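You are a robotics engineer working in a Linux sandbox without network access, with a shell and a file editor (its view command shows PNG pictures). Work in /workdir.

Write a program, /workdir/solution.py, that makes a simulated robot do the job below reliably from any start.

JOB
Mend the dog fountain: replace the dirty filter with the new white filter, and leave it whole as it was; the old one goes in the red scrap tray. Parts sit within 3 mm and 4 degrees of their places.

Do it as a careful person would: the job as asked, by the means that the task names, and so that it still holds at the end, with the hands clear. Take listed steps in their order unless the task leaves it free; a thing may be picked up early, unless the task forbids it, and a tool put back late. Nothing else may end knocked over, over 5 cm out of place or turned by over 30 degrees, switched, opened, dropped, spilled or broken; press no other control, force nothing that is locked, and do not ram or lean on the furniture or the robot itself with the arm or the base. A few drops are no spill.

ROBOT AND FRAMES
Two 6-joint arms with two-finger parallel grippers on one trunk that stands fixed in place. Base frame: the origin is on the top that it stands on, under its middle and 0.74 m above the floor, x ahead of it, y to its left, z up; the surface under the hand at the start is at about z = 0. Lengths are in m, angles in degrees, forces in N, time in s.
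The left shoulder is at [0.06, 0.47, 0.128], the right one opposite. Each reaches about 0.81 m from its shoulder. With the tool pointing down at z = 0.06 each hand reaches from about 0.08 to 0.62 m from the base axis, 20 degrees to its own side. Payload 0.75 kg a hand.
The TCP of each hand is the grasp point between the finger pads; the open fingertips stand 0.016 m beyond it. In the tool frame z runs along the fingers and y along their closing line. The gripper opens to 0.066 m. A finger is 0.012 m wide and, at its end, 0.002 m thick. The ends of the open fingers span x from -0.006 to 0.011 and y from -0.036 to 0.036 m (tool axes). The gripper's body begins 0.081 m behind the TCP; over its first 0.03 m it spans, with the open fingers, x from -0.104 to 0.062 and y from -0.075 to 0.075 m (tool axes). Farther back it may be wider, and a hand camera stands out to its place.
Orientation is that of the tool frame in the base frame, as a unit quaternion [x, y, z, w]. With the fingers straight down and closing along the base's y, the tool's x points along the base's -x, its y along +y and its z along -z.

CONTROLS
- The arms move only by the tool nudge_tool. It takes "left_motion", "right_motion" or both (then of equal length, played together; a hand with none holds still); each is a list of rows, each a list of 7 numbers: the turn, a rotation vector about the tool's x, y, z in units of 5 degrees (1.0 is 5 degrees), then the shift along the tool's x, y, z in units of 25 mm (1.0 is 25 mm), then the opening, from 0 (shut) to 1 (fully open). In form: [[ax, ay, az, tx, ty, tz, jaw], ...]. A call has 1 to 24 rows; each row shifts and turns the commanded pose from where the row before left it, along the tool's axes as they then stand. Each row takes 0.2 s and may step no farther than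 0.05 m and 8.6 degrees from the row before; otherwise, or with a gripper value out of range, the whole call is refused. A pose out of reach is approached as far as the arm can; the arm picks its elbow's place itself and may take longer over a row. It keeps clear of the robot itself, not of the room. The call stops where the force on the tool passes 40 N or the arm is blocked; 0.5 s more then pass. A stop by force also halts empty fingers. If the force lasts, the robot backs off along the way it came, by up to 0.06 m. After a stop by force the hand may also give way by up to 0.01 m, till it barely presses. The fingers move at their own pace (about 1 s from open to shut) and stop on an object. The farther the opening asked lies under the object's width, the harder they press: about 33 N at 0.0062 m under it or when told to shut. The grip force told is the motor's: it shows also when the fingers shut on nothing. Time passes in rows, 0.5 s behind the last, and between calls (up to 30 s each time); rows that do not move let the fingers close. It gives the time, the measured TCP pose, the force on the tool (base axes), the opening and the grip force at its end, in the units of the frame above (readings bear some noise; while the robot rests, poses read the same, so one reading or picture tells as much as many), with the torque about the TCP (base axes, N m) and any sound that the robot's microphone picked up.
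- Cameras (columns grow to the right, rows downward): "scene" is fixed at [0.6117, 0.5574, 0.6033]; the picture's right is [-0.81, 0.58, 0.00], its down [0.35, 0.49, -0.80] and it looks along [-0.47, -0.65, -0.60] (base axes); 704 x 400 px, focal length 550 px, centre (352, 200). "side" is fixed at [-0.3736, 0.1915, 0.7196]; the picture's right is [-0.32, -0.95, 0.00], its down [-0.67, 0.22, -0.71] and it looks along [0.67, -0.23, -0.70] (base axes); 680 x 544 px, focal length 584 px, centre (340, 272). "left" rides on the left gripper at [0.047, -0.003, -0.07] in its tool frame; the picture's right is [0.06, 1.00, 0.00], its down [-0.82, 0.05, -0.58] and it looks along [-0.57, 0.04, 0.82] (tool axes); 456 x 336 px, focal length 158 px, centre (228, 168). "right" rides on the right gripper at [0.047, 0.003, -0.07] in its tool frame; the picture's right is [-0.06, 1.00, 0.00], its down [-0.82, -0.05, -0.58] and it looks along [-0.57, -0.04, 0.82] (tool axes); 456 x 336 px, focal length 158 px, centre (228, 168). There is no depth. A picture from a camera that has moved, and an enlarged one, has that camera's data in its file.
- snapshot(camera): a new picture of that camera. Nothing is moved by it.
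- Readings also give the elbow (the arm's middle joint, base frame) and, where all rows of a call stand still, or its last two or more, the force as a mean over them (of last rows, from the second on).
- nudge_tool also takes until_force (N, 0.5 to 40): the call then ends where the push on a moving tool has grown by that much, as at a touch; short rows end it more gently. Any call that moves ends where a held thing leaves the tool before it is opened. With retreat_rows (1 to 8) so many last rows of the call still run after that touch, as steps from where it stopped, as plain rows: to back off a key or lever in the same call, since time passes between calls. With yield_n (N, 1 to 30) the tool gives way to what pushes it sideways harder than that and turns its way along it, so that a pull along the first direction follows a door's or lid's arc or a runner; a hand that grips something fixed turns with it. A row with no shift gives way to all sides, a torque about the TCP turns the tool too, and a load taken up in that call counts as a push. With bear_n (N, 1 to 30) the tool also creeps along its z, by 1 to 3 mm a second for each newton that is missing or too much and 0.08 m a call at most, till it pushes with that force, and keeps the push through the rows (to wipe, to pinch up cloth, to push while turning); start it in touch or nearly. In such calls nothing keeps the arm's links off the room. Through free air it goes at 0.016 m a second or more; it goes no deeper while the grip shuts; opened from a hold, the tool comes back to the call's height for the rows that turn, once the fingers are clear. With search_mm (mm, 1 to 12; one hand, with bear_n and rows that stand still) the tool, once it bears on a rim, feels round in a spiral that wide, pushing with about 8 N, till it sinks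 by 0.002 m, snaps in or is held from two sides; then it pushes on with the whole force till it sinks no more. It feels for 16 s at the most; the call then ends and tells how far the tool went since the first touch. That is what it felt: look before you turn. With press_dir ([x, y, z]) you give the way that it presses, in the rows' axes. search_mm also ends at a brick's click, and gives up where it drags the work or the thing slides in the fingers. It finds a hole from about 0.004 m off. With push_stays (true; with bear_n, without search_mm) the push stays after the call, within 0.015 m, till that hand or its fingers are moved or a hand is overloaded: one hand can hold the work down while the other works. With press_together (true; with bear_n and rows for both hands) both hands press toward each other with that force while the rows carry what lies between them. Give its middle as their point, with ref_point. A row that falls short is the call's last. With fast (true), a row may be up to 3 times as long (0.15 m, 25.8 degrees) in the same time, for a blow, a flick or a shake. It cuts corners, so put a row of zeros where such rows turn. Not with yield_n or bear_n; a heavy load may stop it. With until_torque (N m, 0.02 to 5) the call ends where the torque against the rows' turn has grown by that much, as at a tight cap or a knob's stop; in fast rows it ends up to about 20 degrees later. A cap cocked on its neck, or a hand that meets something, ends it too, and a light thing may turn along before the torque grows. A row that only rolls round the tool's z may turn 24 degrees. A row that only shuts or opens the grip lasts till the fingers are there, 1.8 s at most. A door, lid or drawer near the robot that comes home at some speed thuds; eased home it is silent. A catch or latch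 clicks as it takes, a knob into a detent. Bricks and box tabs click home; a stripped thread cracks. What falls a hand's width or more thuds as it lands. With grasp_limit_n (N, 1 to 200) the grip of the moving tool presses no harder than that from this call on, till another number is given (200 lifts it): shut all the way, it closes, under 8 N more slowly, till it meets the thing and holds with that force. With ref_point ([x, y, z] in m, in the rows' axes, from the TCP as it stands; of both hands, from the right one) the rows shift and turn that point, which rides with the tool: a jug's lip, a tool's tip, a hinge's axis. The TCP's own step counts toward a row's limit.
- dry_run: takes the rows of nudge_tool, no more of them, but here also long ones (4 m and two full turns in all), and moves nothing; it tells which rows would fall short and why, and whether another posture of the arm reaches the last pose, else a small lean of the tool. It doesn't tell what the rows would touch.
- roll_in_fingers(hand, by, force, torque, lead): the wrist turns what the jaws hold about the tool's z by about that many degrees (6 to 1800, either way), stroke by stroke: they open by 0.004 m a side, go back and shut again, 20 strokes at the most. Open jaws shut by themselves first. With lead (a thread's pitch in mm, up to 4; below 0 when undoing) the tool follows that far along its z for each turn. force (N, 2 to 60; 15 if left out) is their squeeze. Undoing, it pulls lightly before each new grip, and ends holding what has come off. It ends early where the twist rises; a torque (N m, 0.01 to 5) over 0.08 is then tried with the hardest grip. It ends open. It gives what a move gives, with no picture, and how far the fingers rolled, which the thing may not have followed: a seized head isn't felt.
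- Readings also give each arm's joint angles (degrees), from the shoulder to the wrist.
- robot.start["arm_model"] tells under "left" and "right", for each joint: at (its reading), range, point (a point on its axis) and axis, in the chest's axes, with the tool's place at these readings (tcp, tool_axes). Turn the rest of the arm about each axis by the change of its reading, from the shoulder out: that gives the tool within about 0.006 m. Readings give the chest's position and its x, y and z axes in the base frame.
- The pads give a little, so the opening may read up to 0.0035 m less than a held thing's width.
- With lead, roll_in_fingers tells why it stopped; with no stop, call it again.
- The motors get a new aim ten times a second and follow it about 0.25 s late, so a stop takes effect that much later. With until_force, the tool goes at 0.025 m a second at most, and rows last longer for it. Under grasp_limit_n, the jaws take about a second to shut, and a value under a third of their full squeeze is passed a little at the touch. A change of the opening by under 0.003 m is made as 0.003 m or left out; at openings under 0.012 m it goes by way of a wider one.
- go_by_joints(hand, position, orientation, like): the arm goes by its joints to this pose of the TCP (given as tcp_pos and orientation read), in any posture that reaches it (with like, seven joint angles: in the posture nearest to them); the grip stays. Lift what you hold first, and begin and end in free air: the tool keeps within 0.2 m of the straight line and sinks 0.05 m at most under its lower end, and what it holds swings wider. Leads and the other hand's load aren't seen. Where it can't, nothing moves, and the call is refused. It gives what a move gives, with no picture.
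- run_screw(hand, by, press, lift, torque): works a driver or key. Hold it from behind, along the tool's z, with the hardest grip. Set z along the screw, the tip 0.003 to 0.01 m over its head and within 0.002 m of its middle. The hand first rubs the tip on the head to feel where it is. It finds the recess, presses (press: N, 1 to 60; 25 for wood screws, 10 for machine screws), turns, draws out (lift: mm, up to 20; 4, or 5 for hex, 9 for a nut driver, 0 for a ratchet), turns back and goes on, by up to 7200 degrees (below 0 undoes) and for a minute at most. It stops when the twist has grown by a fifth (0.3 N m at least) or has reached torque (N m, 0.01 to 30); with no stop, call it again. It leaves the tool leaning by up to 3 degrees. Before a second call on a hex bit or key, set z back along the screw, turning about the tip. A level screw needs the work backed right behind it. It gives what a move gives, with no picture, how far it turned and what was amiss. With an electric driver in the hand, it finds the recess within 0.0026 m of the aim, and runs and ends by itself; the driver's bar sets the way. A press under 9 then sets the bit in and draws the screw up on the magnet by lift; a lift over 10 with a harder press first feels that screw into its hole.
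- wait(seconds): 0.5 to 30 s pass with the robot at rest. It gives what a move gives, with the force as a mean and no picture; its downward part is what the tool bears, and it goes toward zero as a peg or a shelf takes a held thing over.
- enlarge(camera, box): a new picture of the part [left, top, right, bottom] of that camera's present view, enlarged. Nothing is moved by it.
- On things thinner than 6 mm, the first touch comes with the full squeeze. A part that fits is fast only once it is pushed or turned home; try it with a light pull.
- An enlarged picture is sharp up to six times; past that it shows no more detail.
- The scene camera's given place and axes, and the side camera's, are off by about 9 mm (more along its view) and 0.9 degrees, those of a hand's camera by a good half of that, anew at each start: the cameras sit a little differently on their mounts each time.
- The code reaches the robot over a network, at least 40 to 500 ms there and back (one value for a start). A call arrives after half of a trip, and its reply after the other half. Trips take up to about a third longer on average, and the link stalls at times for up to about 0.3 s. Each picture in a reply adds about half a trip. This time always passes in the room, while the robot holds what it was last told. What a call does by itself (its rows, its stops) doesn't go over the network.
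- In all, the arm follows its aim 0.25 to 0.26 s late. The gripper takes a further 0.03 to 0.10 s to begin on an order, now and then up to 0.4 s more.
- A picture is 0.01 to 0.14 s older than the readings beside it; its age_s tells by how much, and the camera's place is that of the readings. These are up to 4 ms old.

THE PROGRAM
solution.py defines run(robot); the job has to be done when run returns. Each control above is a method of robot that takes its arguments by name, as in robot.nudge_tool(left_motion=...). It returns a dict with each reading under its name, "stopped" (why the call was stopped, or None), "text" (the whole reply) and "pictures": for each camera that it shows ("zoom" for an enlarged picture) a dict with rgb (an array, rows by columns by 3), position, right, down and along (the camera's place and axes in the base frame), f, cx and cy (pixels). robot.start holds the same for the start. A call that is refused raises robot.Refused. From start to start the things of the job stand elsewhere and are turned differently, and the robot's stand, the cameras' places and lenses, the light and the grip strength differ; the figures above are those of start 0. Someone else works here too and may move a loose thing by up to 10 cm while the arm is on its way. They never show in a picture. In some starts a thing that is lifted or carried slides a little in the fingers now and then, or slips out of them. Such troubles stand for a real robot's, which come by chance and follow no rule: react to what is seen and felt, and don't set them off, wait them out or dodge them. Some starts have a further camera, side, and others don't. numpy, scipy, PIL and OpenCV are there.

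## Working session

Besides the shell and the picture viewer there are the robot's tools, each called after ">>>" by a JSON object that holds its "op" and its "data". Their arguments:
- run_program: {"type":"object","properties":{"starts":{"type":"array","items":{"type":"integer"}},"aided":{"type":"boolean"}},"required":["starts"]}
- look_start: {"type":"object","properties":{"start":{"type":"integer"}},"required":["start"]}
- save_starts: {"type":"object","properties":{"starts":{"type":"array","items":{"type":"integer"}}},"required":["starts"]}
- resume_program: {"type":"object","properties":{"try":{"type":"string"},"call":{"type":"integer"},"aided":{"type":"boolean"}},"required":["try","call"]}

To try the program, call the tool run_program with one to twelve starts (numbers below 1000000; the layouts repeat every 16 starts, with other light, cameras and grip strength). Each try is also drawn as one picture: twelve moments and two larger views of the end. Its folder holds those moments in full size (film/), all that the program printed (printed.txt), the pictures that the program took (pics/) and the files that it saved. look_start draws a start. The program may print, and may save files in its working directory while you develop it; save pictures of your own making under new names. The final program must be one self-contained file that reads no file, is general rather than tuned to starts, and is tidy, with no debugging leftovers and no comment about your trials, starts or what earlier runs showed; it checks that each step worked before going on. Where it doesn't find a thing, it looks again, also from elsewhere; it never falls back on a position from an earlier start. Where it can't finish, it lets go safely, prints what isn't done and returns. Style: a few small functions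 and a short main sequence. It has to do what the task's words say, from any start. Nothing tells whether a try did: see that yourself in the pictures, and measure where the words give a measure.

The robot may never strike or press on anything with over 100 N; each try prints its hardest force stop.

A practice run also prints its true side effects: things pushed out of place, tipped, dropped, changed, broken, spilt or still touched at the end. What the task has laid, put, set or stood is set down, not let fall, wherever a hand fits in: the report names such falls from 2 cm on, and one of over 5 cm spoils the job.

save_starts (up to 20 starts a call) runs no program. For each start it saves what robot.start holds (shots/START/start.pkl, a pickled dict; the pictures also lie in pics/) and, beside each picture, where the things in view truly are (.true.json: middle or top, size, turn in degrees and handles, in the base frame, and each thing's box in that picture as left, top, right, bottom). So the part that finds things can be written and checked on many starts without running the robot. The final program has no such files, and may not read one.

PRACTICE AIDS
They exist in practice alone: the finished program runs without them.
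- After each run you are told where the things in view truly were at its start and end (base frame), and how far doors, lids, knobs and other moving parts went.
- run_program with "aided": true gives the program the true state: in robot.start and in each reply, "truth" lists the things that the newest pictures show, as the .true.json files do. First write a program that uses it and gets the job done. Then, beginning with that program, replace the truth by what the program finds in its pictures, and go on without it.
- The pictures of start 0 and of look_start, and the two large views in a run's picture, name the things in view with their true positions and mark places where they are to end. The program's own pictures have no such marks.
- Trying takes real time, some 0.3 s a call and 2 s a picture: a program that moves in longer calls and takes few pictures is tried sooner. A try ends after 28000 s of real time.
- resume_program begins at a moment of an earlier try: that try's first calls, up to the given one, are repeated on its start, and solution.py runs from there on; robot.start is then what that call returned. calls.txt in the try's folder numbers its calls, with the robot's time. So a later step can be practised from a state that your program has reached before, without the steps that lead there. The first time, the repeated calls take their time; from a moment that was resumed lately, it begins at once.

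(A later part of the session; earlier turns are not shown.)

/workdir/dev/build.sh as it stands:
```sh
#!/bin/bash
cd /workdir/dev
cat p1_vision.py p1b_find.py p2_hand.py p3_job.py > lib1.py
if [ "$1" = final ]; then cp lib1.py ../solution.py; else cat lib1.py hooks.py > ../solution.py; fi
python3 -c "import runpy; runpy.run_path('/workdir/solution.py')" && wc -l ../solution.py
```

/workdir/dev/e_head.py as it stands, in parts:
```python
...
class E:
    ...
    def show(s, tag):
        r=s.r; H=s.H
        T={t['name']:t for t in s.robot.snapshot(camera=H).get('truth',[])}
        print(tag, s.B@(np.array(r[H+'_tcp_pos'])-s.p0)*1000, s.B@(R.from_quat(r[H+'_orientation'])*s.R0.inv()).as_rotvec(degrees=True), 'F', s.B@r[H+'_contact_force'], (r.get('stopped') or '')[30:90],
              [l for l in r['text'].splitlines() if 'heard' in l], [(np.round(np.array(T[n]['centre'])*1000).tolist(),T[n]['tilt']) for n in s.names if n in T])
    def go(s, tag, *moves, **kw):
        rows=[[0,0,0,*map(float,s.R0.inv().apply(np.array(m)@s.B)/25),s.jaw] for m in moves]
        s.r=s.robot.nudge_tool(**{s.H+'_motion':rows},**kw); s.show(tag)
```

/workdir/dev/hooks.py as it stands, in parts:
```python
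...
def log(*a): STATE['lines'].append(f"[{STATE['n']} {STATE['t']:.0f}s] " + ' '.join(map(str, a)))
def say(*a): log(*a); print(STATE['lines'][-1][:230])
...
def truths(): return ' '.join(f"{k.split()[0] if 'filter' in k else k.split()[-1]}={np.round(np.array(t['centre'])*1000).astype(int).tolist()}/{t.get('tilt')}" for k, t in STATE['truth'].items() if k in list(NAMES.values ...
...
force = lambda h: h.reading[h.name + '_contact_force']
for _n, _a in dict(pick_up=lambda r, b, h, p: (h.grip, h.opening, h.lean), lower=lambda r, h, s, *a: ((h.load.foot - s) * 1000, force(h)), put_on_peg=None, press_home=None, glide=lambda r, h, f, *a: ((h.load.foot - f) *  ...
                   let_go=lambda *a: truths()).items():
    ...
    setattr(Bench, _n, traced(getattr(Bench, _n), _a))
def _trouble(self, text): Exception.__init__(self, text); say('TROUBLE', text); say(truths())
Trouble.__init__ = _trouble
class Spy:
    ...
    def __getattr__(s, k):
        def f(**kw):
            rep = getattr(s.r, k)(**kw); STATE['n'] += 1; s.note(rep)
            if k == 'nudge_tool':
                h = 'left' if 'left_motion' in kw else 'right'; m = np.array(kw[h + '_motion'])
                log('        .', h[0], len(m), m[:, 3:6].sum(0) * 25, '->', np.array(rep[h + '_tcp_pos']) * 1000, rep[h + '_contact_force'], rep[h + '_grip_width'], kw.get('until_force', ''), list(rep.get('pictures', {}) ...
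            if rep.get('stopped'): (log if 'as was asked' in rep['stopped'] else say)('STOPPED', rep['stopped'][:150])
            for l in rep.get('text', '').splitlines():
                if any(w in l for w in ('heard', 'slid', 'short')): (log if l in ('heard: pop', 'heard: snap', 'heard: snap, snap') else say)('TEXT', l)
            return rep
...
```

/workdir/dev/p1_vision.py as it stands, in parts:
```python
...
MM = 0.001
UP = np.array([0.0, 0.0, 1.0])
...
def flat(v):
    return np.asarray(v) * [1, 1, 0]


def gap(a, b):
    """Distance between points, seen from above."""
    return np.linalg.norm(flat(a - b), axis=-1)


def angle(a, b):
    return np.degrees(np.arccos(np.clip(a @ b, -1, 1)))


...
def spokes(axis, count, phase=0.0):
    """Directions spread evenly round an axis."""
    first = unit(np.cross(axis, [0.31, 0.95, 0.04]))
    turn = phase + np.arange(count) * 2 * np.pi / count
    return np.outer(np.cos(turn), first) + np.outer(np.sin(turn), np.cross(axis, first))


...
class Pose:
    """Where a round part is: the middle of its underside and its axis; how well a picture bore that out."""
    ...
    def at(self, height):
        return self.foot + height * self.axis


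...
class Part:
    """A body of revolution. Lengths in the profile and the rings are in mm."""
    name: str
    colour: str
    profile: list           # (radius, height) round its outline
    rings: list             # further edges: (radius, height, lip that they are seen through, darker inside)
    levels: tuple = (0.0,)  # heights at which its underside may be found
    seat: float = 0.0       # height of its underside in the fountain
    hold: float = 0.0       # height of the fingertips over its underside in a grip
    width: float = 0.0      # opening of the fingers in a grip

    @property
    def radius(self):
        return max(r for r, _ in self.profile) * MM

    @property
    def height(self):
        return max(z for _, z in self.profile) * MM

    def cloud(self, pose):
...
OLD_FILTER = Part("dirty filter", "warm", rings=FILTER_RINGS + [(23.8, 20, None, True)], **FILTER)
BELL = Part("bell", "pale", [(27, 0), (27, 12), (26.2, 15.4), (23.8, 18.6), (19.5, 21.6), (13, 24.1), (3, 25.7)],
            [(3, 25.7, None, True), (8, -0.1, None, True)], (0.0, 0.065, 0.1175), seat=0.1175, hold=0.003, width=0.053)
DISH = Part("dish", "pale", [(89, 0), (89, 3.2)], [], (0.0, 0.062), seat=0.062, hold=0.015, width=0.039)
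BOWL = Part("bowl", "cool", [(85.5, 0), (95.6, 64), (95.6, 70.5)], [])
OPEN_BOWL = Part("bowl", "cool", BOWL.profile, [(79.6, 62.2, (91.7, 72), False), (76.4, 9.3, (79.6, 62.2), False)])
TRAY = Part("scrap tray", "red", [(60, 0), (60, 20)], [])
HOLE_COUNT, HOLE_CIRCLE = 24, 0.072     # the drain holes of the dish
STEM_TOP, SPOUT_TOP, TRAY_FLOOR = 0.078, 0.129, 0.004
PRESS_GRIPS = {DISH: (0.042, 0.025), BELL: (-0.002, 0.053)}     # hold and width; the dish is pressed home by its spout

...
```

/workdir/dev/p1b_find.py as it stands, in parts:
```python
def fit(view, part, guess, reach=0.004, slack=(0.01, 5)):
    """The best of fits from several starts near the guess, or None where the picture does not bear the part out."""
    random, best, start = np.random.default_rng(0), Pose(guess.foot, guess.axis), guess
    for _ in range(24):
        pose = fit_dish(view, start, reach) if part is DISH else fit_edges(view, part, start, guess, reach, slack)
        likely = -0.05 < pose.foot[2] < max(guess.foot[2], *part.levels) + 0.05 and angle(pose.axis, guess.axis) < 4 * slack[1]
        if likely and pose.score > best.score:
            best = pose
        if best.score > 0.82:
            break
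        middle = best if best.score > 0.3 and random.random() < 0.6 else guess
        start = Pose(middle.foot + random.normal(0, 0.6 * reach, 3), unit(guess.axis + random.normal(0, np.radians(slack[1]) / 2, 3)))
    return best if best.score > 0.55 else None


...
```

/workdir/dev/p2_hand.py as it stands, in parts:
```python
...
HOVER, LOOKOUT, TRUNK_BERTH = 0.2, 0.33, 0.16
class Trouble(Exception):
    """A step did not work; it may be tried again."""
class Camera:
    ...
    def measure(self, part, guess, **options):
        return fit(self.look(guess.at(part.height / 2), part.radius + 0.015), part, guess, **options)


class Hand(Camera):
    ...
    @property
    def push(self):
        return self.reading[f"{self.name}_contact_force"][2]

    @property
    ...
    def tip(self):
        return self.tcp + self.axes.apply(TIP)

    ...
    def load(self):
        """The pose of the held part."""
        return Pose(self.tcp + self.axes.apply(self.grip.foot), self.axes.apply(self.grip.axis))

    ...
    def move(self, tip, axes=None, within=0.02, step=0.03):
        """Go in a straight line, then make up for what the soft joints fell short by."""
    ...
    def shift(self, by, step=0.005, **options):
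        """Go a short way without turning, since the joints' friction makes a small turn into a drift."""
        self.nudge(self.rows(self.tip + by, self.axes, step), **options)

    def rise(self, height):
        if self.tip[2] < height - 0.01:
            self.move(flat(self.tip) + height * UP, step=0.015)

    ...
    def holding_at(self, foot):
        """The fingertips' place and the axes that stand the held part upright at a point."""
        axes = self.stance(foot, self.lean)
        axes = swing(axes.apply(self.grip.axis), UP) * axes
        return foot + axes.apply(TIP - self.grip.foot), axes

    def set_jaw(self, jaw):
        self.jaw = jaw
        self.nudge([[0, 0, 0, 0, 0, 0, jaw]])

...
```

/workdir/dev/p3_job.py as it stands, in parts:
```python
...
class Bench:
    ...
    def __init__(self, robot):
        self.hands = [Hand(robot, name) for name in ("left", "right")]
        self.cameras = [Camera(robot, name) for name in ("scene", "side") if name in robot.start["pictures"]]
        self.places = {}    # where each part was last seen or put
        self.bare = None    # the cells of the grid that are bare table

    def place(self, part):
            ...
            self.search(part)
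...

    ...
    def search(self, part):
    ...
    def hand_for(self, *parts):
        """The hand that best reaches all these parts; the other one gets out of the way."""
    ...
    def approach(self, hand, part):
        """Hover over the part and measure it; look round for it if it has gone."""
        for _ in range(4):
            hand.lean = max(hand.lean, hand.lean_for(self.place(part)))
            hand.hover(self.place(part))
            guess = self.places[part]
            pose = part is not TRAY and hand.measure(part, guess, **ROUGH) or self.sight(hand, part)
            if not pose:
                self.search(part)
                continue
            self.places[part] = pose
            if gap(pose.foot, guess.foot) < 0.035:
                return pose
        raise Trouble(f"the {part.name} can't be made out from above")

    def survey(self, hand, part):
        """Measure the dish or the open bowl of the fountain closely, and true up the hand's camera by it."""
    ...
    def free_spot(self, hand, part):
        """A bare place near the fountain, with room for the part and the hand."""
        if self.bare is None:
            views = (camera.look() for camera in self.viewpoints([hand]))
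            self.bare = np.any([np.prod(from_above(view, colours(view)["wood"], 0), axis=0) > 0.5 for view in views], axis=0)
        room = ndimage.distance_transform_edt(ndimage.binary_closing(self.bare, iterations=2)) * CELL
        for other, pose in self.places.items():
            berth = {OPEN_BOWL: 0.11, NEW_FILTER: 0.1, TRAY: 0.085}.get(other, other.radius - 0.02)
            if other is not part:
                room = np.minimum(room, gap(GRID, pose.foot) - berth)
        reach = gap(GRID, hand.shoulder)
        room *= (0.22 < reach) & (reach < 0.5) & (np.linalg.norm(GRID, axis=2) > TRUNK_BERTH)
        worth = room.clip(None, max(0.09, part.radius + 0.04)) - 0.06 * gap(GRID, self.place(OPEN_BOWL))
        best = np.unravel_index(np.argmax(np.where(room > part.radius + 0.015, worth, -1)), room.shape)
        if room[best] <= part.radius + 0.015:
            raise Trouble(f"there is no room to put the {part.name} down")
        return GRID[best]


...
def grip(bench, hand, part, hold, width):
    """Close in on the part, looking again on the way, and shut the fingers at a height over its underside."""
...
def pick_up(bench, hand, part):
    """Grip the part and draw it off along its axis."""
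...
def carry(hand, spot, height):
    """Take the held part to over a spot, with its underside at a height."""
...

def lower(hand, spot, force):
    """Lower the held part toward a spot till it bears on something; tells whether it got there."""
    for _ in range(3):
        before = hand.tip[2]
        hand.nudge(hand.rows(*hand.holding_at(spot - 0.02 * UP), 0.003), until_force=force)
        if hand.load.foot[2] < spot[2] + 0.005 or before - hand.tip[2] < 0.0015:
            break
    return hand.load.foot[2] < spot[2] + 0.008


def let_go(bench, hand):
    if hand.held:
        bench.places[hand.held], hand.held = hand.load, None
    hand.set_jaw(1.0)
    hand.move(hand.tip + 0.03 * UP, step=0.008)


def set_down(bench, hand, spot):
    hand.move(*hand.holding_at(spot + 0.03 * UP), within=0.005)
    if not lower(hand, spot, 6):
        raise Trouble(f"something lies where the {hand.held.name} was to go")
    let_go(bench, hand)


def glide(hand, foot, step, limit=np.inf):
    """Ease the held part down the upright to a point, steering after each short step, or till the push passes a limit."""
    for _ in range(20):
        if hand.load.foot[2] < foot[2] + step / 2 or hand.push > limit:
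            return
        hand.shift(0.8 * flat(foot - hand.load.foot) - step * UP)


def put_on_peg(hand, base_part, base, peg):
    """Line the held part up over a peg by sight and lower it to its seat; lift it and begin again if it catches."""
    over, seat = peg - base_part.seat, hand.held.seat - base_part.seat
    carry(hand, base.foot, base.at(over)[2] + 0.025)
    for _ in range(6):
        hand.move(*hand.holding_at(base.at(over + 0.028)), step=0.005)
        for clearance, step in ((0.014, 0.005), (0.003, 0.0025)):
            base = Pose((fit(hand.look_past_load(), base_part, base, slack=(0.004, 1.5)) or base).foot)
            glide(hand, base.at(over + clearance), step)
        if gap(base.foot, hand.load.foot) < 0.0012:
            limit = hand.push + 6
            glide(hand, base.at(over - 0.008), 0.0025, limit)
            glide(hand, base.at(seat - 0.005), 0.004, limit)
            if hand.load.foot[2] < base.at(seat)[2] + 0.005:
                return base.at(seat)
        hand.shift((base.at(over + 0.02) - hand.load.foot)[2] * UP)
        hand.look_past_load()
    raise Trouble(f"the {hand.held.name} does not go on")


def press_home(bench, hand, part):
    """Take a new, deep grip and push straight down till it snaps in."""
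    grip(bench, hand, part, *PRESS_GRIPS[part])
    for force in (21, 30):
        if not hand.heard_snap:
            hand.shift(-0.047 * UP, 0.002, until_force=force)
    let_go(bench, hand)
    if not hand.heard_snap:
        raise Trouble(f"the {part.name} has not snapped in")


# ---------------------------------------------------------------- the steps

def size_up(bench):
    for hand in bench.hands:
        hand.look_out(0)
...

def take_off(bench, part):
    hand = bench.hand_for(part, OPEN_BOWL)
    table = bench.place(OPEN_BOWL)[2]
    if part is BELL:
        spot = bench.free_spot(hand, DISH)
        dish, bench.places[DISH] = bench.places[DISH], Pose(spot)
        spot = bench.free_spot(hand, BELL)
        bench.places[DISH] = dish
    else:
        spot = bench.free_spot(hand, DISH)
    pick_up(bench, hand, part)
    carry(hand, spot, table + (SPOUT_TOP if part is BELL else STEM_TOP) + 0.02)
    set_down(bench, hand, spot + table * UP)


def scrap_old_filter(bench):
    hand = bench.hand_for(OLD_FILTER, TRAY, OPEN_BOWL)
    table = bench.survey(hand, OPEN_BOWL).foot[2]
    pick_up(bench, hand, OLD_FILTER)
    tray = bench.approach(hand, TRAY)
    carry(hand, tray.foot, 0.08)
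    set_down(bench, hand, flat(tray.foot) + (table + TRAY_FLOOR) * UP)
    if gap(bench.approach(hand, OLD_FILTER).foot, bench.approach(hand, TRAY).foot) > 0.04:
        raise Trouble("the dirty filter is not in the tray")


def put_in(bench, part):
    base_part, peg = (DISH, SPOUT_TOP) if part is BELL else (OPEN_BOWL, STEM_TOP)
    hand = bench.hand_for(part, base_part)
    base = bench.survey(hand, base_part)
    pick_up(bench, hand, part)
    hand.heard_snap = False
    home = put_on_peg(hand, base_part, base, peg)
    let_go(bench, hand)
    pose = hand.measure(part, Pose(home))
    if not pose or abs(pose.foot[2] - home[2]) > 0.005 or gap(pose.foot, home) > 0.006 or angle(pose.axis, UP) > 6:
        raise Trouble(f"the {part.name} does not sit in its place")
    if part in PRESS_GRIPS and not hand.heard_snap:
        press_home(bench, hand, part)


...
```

```bash
cd /workdir; for s in 0 7 9 14; do echo == $s; grep -E '< glide|> put_on|heard: snap|> press' runs/021_start$s/log.txt | cut -c1-150; done
```

```text
== 0
[112 162s] > put_on_peg left bowl [197.3 -95.8   1.3] ax[0. 0.] s0.93 0.078
[119 171s] < glide (array([-0. ,  0.1,  0.9]), [1.2, -7.6, 2.2], '[198, -102, 102]/1 dis')
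[125 177s] < glide (array([-0.2, -0.3,  0.5]), [1.9, -6.3, 0.9], '[197, -102, 91]/0 dish')
[129 181s] < glide (array([-0.6,  0.6,  0.7]), [1.8, -8.4, 1.1], '[197, -101, 80]/1 dish')
[139 192s] < glide (array([-0.1,  0.1,  5.9]), [-0.4, -1.9, 7.5], '[197, -101, 50]/0 dish')
[161 226s] > put_on_peg right bowl [ 200.7 -104.6   -1.8] ax[0. 0.] s0.97 0.078
[169 237s] < glide (array([0. , 0.8, 2.4]), [1.0, 1.6, -0.8], '[197, -102, 107]/0 spo')
[177 245s] < glide (array([-0.7,  0.1, -0.9]), [0.5, -1.1, 0.8], '[196, -103, 93]/1 spou')
[181 249s] < glide (array([-0.1,  0.4, -0.7]), [0.4, 0.8, 0.5], '[197, -102, 82]/1 spou')
[184 252s] < glide (array([0.4, 0.9, 5.4]), [-0.3, 1.1, 12.8], '[197, -102, 75]/0 spou')
[187 255s] > press_home  right dish
[198 270s] TEXT heard: snap
[216 294s] > put_on_peg right dish [ 201.9 -103.7   59.4] ax[0. 0.] s1.00 0.129
[225 306s] < glide (array([ 0.4, -0.1,  1.5]), [-0.3, 1.7, 2.2], '[198, -102, 156]/0 tra')
[231 312s] < glide (array([0.4, 0.7, 1.1]), [0.3, 0.8, 1.5], '[198, -101, 145]/0 tra')
[236 317s] < glide (array([-0.2,  0.7, -0.5]), [0.7, 0.0, 1.5], '[198, -101, 133]/0 tra')
[237 318s] < glide (array([-0.3,  0.8,  6.6]), [0.0, 1.2, 9.3], '[198, -101, 131]/0 tra')
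[240 321s] > press_home  right bell
[255 343s] TEXT heard: snap
== 7
[110 154s] > put_on_peg left bowl [177.5 -42.7  -5. ] ax[0. 0.] s0.92 0.078
[118 165s] < glide (array([-2.5, -0.9,  0.3]), [0.3, -4.5, 1.6], '[170, -46, 101]/0 dish')
[125 172s] < glide (array([ 0.5, -0.2,  0.4]), [-0.2, -1.9, 2.3], '[172, -46, 91]/0 dish=')
[130 177s] < glide (array([ 0.2,  0.1, -0.1]), [-1.1, -0.8, 2.7], '[172, -46, 79]/0 dish=')
[138 185s] < glide (array([-0.3,  0. ,  6. ]), [-0.9, 1.5, 9.2], '[172, -46, 50]/0 dish=')
[161 218s] > put_on_peg right bowl [172.6 -44.5  -1.7] ax[0. 0.] s0.91 0.078
[170 228s] < glide (array([0.6, 0.7, 2.1]), [0.3, 1.3, 0.4], '[171, -43, 103]/1 dish')
[178 235s] < glide (array([-0.5,  0.1, -0.8]), [0.1, 1.1, 1.6], '[171, -43, 88]/2 dish=')
[182 239s] < glide (array([ 0. , -0.3,  0.4]), [-0.7, -0.3, 2.9], '[171, -44, 78]/2 dish=')
[190 247s] < glide (array([0.2, 0.1, 6.9]), [-0.7, -1.2, 9.3], '[172, -43, 50]/0 dish=')
[212 275s] > put_on_peg right bowl [172.4 -43.9  -2.4] ax[0. 0.] s0.91 0.078
[221 287s] < glide (array([-0.6,  0.2,  0.3]), [1.6, 3.7, 0.8], '[170, -45, 105]/1 spou')
[228 293s] < glide (array([-0.9,  0.5,  0.9]), [-1.2, 1.2, 0.9], '[170, -45, 94]/1 spout')
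[233 298s] < glide (array([-0.1, -0.2, -0.6]), [0.0, 0.0, 1.7], '[171, -46, 82]/1 spout')
[236 302s] < glide (array([0.4, 1.1, 5.3]), [-0.8, 1.2, 11.9], '[171, -45, 75]/0 spout')
[239 306s] > press_home  right dish
[253 324s] TEXT heard: snap
[271 347s] > put_on_peg right dish [172.9 -43.6  60.4] ax[0. 0.] s0.92 0.129
[279 358s] < glide (array([ 0.7,  0.4, -2. ]), [0.6, 4.3, 1.5], '[172, -43, 153]/2 tray')
[284 363s] < glide (array([ 0.2, -0.1,  0.2]), [0.0, 2.2, 1.6], '[172, -44, 144]/1 tray')
[290 369s] < glide (array([-0. , -0.4, -0.2]), [-0.6, -2.1, 1.9], '[172, -44, 133]/1 tray')
[291 370s] < glide (array([-0.1, -0.4,  7. ]), [-0.9, -1.6, 10.1], '[172, -44, 132]/1 tray')
[294 374s] > press_home  right bell
[307 391s] TEXT heard: snap
== 9
[128 159s] > put_on_peg right bowl [ 205.2 -126.4    1.4] ax[0. 0.] s0.94 0.078
[137 170s] < glide (array([ 0.4, -0.1,  1.5]), [0.5, 0.3, 2.5], '[213, -128, 103]/1 dis')
[143 175s] < glide (array([ 0.4, -0.2, -0.1]), [0.0, 1.2, 2.1], '[214, -128, 90]/1 dish')
[147 178s] < glide (array([ 0.7, -0.5,  0.3]), [0.6, -1.0, 3.2], '[214, -129, 79]/1 dish')
[155 186s] < glide (array([ 1. , -0.6,  5.8]), [-0.4, -8.6, 15.0], '[213, -128, 50]/0 dish')
[175 209s] > put_on_peg right bowl [ 203.2 -125.9   -1.1] ax[0. 0.] s0.93 0.078
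[183 218s] < glide (array([1.2, 0.1, 1.9]), [1.4, 1.6, -0.4], '[212, -128, 107]/0 spo')
[190 224s] < glide (array([0.1, 0.6, 0. ]), [0.6, 0.6, 0.6], '[210, -128, 94]/0 spou')
[195 229s] < glide (array([0.3, 0.4, 0.4]), [0.7, -0.5, 3.7], '[210, -128, 84]/0 spou')
[198 231s] < glide (array([ 1.9, -0.3,  4.8]), [2.0, -1.5, 13.8], '[212, -129, 75]/0 spou')
[201 234s] > press_home  right dish
[213 252s] TEXT heard: snap
[232 274s] > put_on_peg right dish [ 204.  -125.4   60.8] ax[0. 0.] s1.00 0.129
[240 284s] < glide (array([0.1, 0. , 1.2]), [-0.3, 3.6, 2.0], '[212, -128, 157]/1 tra')
[247 289s] < glide (array([ 0.6, -0.3,  0.9]), [0.6, 0.5, 2.0], '[213, -129, 145]/1 tra')
[252 294s] < glide (array([ 0. , -0.6, -0.4]), [1.2, 0.6, 2.2], '[212, -129, 133]/1 tra')
[253 295s] < glide (array([ 0.5, -0.2,  6.8]), [0.0, -1.6, 10.8], '[213, -129, 131]/1 tra')
[256 298s] > press_home  right bell
[269 313s] TEXT heard: snap
== 14
[128 167s] > put_on_peg left bowl [189.6  11.7  -1.7] ax[0. 0.] s0.94 0.078
[136 177s] < glide (array([-0.8, -0. , -2.4]), [2.3, -5.9, -0.2], '[194, 17, 99]/1 dish=[')
[142 183s] < glide (array([-0.7,  0.3,  1.2]), [0.0, -2.1, 1.8], '[194, 17, 91]/1 dish=[')
[147 188s] < glide (array([ 0.2, -0.3,  1. ]), [-0.5, -0.8, 2.6], '[195, 16, 80]/1 dish=[')
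[156 196s] < glide (array([ 0.7, -0.7,  6.3]), [1.0, -0.1, 12.8], '[195, 16, 50]/0 dish=[')
[175 220s] > put_on_peg left bowl [190.5  11.2  -2.6] ax[0. 0.] s0.96 0.078
[183 230s] < glide (array([-0.1, -0.4,  2.3]), [0.6, -3.7, -0.7], '[194, 16, 107]/0 spout')
[191 238s] < glide (array([ 0.6, -0.5,  0.4]), [0.7, -0.7, 0.8], '[195, 17, 94]/1 spout=')
[196 243s] < glide (array([ 0.4,  0.3, -0.4]), [0.5, -0.7, -0.1], '[195, 17, 82]/1 spout=')
[198 245s] < glide (array([ 0.8, -0.6,  5.4]), [1.6, -2.4, 8.5], '[195, 17, 75]/0 spout=')
[201 248s] > press_home  left dish
```

```bash
cd /workdir/dev; python3 rv.py ../runs/021_start14 54 55 2>&1 | tail -2; grep -A22 '> put_on_peg right bowl \[ 203' ../runs/021_start9/log.txt | grep fit | cut -c1-160; grep -A32 '> put_on_peg' ../runs/021_start0/log.txt | grep 'fit.* \(bowl\|dish\)' | cut -c1-160
```

```text
[178 213s]       fit#53 dish [ 205.8 -128.9  104.8] ax[-2.5 -1.1] s1.00 moved [ 0.3  0.4 -0. ] -true [-7.8  1.8 -1.3] tilt 2
[180 214s]       fit#54 dish [ 202.1 -124.4  105.1] ax[-0.2  0.2] s1.00 moved [ 0. -0. -0.] -true [-7.9  2.7 -0.9] tilt 0
[180 214s]       fit#55 bowl [ 203.2 -125.9   -1.1] ax[0. 0.] s0.00 moved [0. 0. 0.] -true [-9.8  4.1 -1.1] tilt 0
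[184 218s]       fit#56 dish [ 204.4 -125.8   92.8] ax[-0.2 -0.2] s1.00 moved [-0. -0.  0.] -true [-7.7  2.1 -1.2] tilt 0
[184 218s]       fit#57 bowl [ 203.2 -125.9   -1.1] ax[0. 0.] s0.00 moved [0. 0. 0.] -true [-9.8  4.1 -1.1] tilt 0
[117 168s]       fit#31 bowl [198.3 -97.3   2.2] ax[-0.2  0. ] s0.89 moved [ 1.  -1.5  1. ] -true [1.2 3.7 2.2] tilt 0
[120 171s]       fit#33 bowl [198.1 -97.1   2.1] ax[-0.1 -0.3] s0.94 moved [-0.2  0.2 -0.1] -true [1.  3.7 2.1] tilt 0
[164 231s]       fit#41 dish [ 205.2 -107.7  105.4] ax[-1.9 -1.3] s1.00 moved [0.1 0.4 0. ] -true [ 3.8 -3.  -0.6] tilt 2
[166 232s]       fit#42 dish [ 202.1 -104.7  104.8] ax[-0.1  0.3] s0.91 moved [ 0.1 -0.  -0. ] -true [ 4.1 -2.6 -1.2] tilt 1
[166 232s]       fit#43 bowl [ 200.7 -104.6   -1.8] ax[0. 0.] s0.00 moved [0. 0. 0.] -true [ 3.7 -3.6 -1.8] tilt 0
[170 237s]       fit#44 dish [ 200.6 -103.8   92.7] ax[-0.2 -0.1] s1.00 moved [-0.  0.  0.] -true [ 3.6 -1.8 -1.3] tilt 0
[170 237s]       fit#45 bowl [ 200.7 -104.6   -1.8] ax[0. 0.] s0.00 moved [0. 0. 0.] -true [ 3.7 -3.6 -1.8] tilt 0
[221 300s]       fit#58 dish [ 201.8 -103.9   60.1] ax[ 0. -0.] s1.00 moved [-0.1 -0.2  0.8] -true [ 4.8 -1.9 -1.9] tilt 0
[226 306s]       fit#60 dish [ 201.8 -103.8   60.6] ax[-0.1 -0.1] s0.88 moved [0.1 0.1 0.5] -true [ 4.8 -1.8 -1.4] tilt 0
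```

View /tmp/a.png

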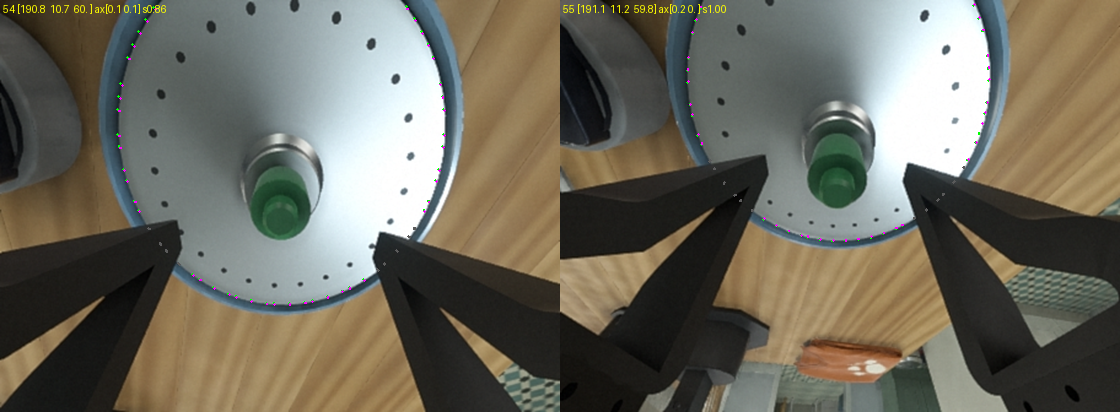

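```bash
cd /workdir; cat dev/e_head.py > solution.py; cat >> solution.py <<'EOF'
def run(robot):
    e=E(robot,'left',('fountain spout','fountain drinking dish')); e.show('0')
    for i in range(12):
        F=e.B@e.r['left_contact_force']
        e.go('d3',[0.2*F[0],0.2*F[1],-3])
        if 'snap' in e.r['text']: break
EOF
```

```text
(no output)
```

>>> {"op": "resume_program", "data": {"try": "021_start14", "call": 215, "aided": true}}

```text
start 14: the program ran to its end; ended at 278 s after 21 calls; force stops 0; side effects: fountain spout is still touched; picture: runs/022_start14/film.png
truly, at the start (base frame, m): dog fountain bowl middle [0.195, 0.017, 0.039], turned 96.0 degrees; white filter middle [0.194, 0.252, 0.017], turned 119.0 degrees; fountain drinking dish middle [0.195, 0.017, 0.075], turned 96.0 degrees; fountain spout middle [0.195, 0.017, 0.095], turned 96.0 degrees; fountain bell middle [0.195, 0.017, 0.13], turned 96.0 degrees; scrap tray top [0.006, 0.148, 0.004], turned 93.0 degrees; orange t-shirt middle [0.38, -0.561, 0.011], its own corners (two of the hem, then the upper outer ends) [[0.26, -0.585, 0.013], [0.262, -0.52, 0.009], [0.348, -0.491, 0.009], [0.347, -0.634, 0.011]], the middle of its top edge [0.255, -0.564, 0.008], 27% lying open; filter board middle [0.155, 0.19, 0.004], turned 90.0 degrees
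truly, at the end (base frame, m): dog fountain bowl middle [0.195, 0.017, 0.039], turned 96.0 degrees; white filter middle [0.195, 0.016, 0.05], turned 83.0 degrees; fountain drinking dish middle [0.195, 0.016, 0.075], turned 101.0 degrees; fountain spout middle [0.196, 0.015, 0.095], turned 104.0 degrees; fountain bell middle [0.403, 0.284, 0.013], turned 141.0 degrees; dirty filter middle [0.006, 0.149, 0.014], turned 69.0 degrees; scrap tray top [0.006, 0.147, 0.004], turned 93.0 degrees; filter board middle [0.155, 0.19, 0.004], turned 90.0 degrees; red scrap tray middle [0.006, 0.147, 0.013], turned 93.0 degrees; orange t-shirt middle [0.38, -0.561, 0.011], its own corners (two of the hem, then the upper outer ends) [[0.26, -0.585, 0.013], [0.262, -0.52, 0.009], [0.348, -0.491, 0.009], [0.347, -0.634, 0.011]], the middle of its top edge [0.255, -0.564, 0.008], 27% lying open; dog fountain leaflet middle [-0.17, 0.05, 0.133], turned 90.0 degrees
0 [0. 0. 0.] [0. 0. 0.] F [ 3.5 -1.   0. ]  [] [([196.0, 17.0, 97.0], 2), ([195.0, 17.0, 75.0], 0)]
d3 [ 0.1 -0.   0.1] [0. 0. 0.] F [ 3.  -1.6  1.5]  [] [([196.0, 17.0, 97.0], 2), ([195.0, 17.0, 75.0], 0)]
d3 [ 0.6 -0.3 -0.1] [-0.1 -0.2 -0. ] F [ 2.1 -1.   4. ]  [] [([196.0, 17.0, 96.0], 2), ([195.0, 17.0, 75.0], 0)]
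d3 [ 1.2 -0.4 -0.2] [-0.2 -0.6  0. ] F [ 0.8 -1.7  6. ]  [] [([196.0, 16.0, 96.0], 3), ([195.0, 17.0, 75.0], 0)]
d3 [ 1.7 -0.5 -0.3] [-0.1 -0.6  0. ] F [-0.1 -1.2  8.6]  [] [([196.0, 16.0, 96.0], 3), ([195.0, 17.0, 75.0], 0)]
d3 [ 2.4 -0.4 -0.3] [-0.1 -1.1  0. ] F [-1.  -1.5 11.7]  [] [([196.0, 15.0, 96.0], 4), ([195.0, 17.0, 75.0], 0)]
d3 [ 2.4 -0.5 -0.3] [-0.1 -1.4  0. ] F [-1.7 -0.1 12.6]  [] [([196.0, 15.0, 96.0], 4), ([195.0, 17.0, 75.0], 0)]
d3 [ 2.5 -0.5 -0.4] [-0.1 -1.6  0. ] F [-3.6 -1.3 14.6]  [] [([196.0, 15.0, 96.0], 4), ([195.0, 17.0, 75.0], 0)]
d3 [ 2.5 -0.6 -0.5] [-0.1 -1.9  0. ] F [-3.9 -1.2 16.7]  [] [([196.0, 15.0, 96.0], 4), ([195.0, 16.0, 75.0], 0)]
d3 [ 2.5 -0.8 -0.6] [-0.2 -2.3  0.1] F [-5.6 -1.2 18.6]  [] [([196.0, 15.0, 96.0], 4), ([195.0, 16.0, 75.0], 0)]
d3 [ 2.7 -0.9 -1.8] [-0.1 -2.8  0.1] F [-5.4 -0.4 19.9]  ['heard: snap'] [([196.0, 15.0, 95.0], 4), ([195.0, 16.0, 75.0], 0)]
```

```bash
cd /workdir/dev; python3 - <<'EOF'
p=open('p1_vision.py').read()
p=p.replace("PRESS_GRIPS = {DISH: (0.042, 0.025),","PRESS_GRIPS = {DISH: (0.059, 0.015),")
p=p.replace('''    width: float = 0.0      # opening of the fingers in a grip
''','''    width: float = 0.0      # opening of the fingers in a grip
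    tilt: float = 60.0      # the most by which it may be found tilted
''')
p=p.replace('''BOWL = Part("bowl", "cool", [(85.5, 0), (95.6, 64), (95.6, 70.5)], [])
OPEN_BOWL = Part("bowl", "cool", BOWL.profile, [(79.6, 62.2, (91.7, 72), False), (76.4, 9.3, (79.6, 62.2), False)])
''','''BOWL = Part("bowl", "cool", [(85.5, 0), (95.6, 64), (95.6, 70.5)],
            [(79.6, 62.2, (91.7, 72), False), (76.4, 9.3, (79.6, 62.2), False)], tilt=10)
''')
open('p1_vision.py','w').write(p)

p=open('p1b_find.py').read()
p=p.replace('''        likely = -0.05 < pose.foot[2] < max(guess.foot[2], *part.levels) + 0.05 and angle(pose.axis, guess.axis) < 4 * slack[1]
        if likely and pose.score > best.score:
''','''        likely = -0.05 < pose.foot[2] < max(guess.foot[2], *part.levels) + 0.05 and angle(pose.axis, UP) < part.tilt
        if likely and angle(pose.axis, guess.axis) < 4 * slack[1] and pose.score > best.score:
''')
open('p1b_find.py','w').write(p)

p=open('p2_hand.py').read()
p=p.replace('''    def push(self):
        return self.reading[f"{self.name}_contact_force"][2]
''','''    def force(self):
        return np.array(self.reading[f"{self.name}_contact_force"])
''')
open('p2_hand.py','w').write(p)

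p=open('p3_job.py').read().replace('OPEN_BOWL','BOWL').replace('hand.push','hand.force[2]')
p=p.replace('''            if not pose:
                self.search(part)
                continue
''','''            if not pose:
                self.search(part)
                raise Trouble(f"the {part.name} has moved")
''')
p=p.replace('''        for other, pose in self.places.items():
''','''        taken = dict(self.places)
        if part is BELL:    # the dish comes off next and needs the most room
            taken[DISH] = Pose(self.free_spot(hand, DISH))
        for other, pose in taken.items():
''')
a=p.index('def lower'); b=p.index('def glide')
p=p[:a]+'''def let_go(bench, hand):
    if hand.held:
        bench.places[hand.held], hand.held = hand.load, None
    hand.set_jaw(1.0)
    hand.move(hand.tip + 0.05 * UP, step=0.01)


def touch_down(hand, spot):
    """Lower the held part toward a spot till it bears on something; tells whether it got there."""
    hand.move(*hand.holding_at(spot + 0.03 * UP), within=0.005)
    for _ in range(3):
        before = hand.tip[2]
        hand.shift(spot - 0.02 * UP - hand.load.foot, 0.003, until_force=6)
        if hand.load.foot[2] < spot[2] + 0.005 or before - hand.tip[2] < 0.0015:
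            break
    return hand.load.foot[2] < spot[2] + 0.008


def put_aside(bench, hand, spot):
    """Stand the held part on the table."""
    table = bench.place(BOWL)[2]
    carry(hand, spot, table + (SPOUT_TOP if hand.held is BELL else STEM_TOP) + 0.02)
    touch_down(hand, spot + table * UP)
    let_go(bench, hand)


'''+p[b:]
p=p.replace('''    for _ in range(6):
        hand.move(*hand.holding_at(base.at(over + 0.028)), step=0.005)
''','''    for offset in [0, *0.0015 * spokes(UP, 5)]:
        hand.move(*hand.holding_at(base.at(over + 0.028)), step=0.005)
''').replace('''            glide(hand, base.at(over + clearance), step)
        if gap(base.foot, hand.load.foot) < 0.0012:
            limit = hand.force[2] + 6
            glide(hand, base.at(over - 0.008), 0.0025, limit)
            glide(hand, base.at(seat - 0.005), 0.004, limit)
''','''            glide(hand, base.at(over + clearance) + offset, step)
        if gap(base.foot + offset, hand.load.foot) < 0.0015:
            limit = hand.force[2] + 6
            glide(hand, base.at(over - 0.008) + offset, 0.0025, limit)
            glide(hand, base.at(seat - 0.005) + offset, 0.004, limit)
''')
a=p.index('def press_home'); b=p.index('# ---------------------------------------------------------------- the steps')
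p=p[:a]+'''def press_home(bench, hand, part):
    """Take a new grip and push till it snaps in, steering so that the push stays straight."""
    grip(bench, hand, part, *PRESS_GRIPS[part])
    start = aim = hand.tip
    for _ in range(24):
        if hand.heard_snap or hand.force[2] > 34 or hand.tip[2] < start[2] - 0.012:
            break
        step = flat(0.8 * (start - hand.tip) + 0.3 * MM * hand.force) - 0.003 * UP
        hand.shift(step)
        aim = aim + step
    hand.shift(hand.tip - aim, 0.01)
    let_go(bench, hand)


'''+p[b:]
a=p.index('def take_off'); b=p.index('STEPS = ')
p=p[:a]+'''def take_off(bench, part):
    hand = bench.hand_for(part, BOWL)
    spot = bench.free_spot(hand, part)
    pick_up(bench, hand, part)
    put_aside(bench, hand, spot)


def scrap_old_filter(bench):
    hand = bench.hand_for(OLD_FILTER, TRAY, BOWL)
    table = bench.survey(hand, BOWL).foot[2]
    pick_up(bench, hand, OLD_FILTER)
    tray = bench.approach(hand, TRAY)
    carry(hand, tray.foot, 0.08)
    if not touch_down(hand, flat(tray.foot) + (table + TRAY_FLOOR) * UP):
        raise Trouble("the dirty filter does not get down into the tray")
    let_go(bench, hand)
    if gap(bench.approach(hand, OLD_FILTER).foot, bench.approach(hand, TRAY).foot) > 0.04:
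        raise Trouble("the dirty filter is not in the tray")


def put_in(bench, part):
    base_part, peg = (DISH, SPOUT_TOP) if part is BELL else (BOWL, STEM_TOP)
    if gap(bench.place(part), bench.place(BOWL)) < BOWL.radius + part.radius:
        take_off(bench, part)
    hand = bench.hand_for(part, base_part)
    base = bench.survey(hand, base_part)
    pick_up(bench, hand, part)
    hand.heard_snap = False
    home = put_on_peg(hand, base_part, base, peg)
    let_go(bench, hand)
    pose = hand.measure(part, Pose(home))
    if not pose or abs(pose.foot[2] - home[2]) > 0.005 or gap(pose.foot, home) > 0.006 or angle(pose.axis, UP) > 6:
        raise Trouble(f"the {part.name} does not sit in its place")
    if part in PRESS_GRIPS:
        for _ in range(3):
            if not hand.heard_snap:
                press_home(bench, hand, part)
        if not hand.heard_snap:
            raise Trouble(f"the {part.name} has not snapped in")


def recover(bench):
    """Free the hands after a step went wrong."""
    for hand in bench.hands:
        if hand.lost_grip:
            bench.places[hand.held], hand.held = Pose(flat(hand.load.foot)), None
        if hand.held:
            put_aside(bench, hand, bench.free_spot(hand, hand.held))
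        elif hand.jaw < 1:
            hand.set_jaw(1.0)
        hand.rise(HOVER)


def attempt(bench, step, *parts):
    for _ in range(8):
        try:
            recover(bench)
            step(bench, *parts)
            return True
        except (Trouble, bench.robot.Refused) as trouble:
            print(f"Trouble: {trouble}.")
    return False


'''+p[b:]
p=p.replace('''        self.hands = [Hand''','''        self.robot = robot
        self.hands = [Hand''')
open('p3_job.py','w').write(p)
p=open('hooks.py').read()
p=p.replace("lower=lambda r, h, s, *a: ((h.load.foot - s) * 1000, force(h))","touch_down=lambda r, h, s, *a: ((h.load.foot - s) * 1000, force(h))").replace(", list(rep.get('pictures', {})))",")")
p=p.replace("(log if 'as was asked' in rep['stopped'] else say)('STOPPED', rep['stopped'][:150])","(log('~') if 'as was asked' in rep['stopped'] else say('STOPPED', rep['stopped'][:150]))")
p=p.replace("say('TROUBLE', text); say(truths())","log('TROUBLE', text); say(truths())")
p=p.replace("(log if l in ('heard: pop', 'heard: snap', 'heard: snap, snap') else say)('TEXT', l)","(log if l in ('heard: pop', 'heard: snap', 'heard: snap, snap') or 'short by 0.0' in l else say)('TEXT', l)")
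open('hooks.py','w').write(p)
EOF
./build.sh; grep -n OPEN_BOWL *.py | grep -v lib1 | head
```

```text
939 ../solution.py
p3_try.py:122:    bowl = survey_fountain(b, OPEN_BOWL, Pose(flat(true('dog fountain bowl'))))
p3_try.py:130:    seat(b, OPEN_BOWL, bowl, STEM_TOP, 0.09)
p3_try.py:133:    bowl = survey_fountain(a, OPEN_BOWL, Pose(flat(true('dog fountain bowl'))))
p3_try.py:137:    view = see_load(a); seen = fit(view, OPEN_BOWL, bowl, slack=(0.005, 1.5)); rec(view, OPEN_BOWL, bowl, seen)
rv.py:11:    part = {'bell': BELL, 'dish': DISH, 'white filter': NEW_FILTER, 'dirty filter': OLD_FILTER, 'bowl': OPEN_BOWL if r['rings'] > 1 else BOWL}[r['part']]
t2.py:6:    b=fit_edges(v,OPEN_BOWL,Pose(c+[0.008,0,-0.004]),reach=.005); show('bowl',b)
t2.py:8:    ims.append(overlay(v,pic['rgb'],[(OPEN_BOWL,b),(OLD_FILTER,p)],k).crop(box).resize((700,560),Image.LANCZOS))
tv.py:24:    b=fit_edges(v,OPEN_BOWL,Pose(c+[0.007,0,0]),reach=.01); show('bowl',b)
```

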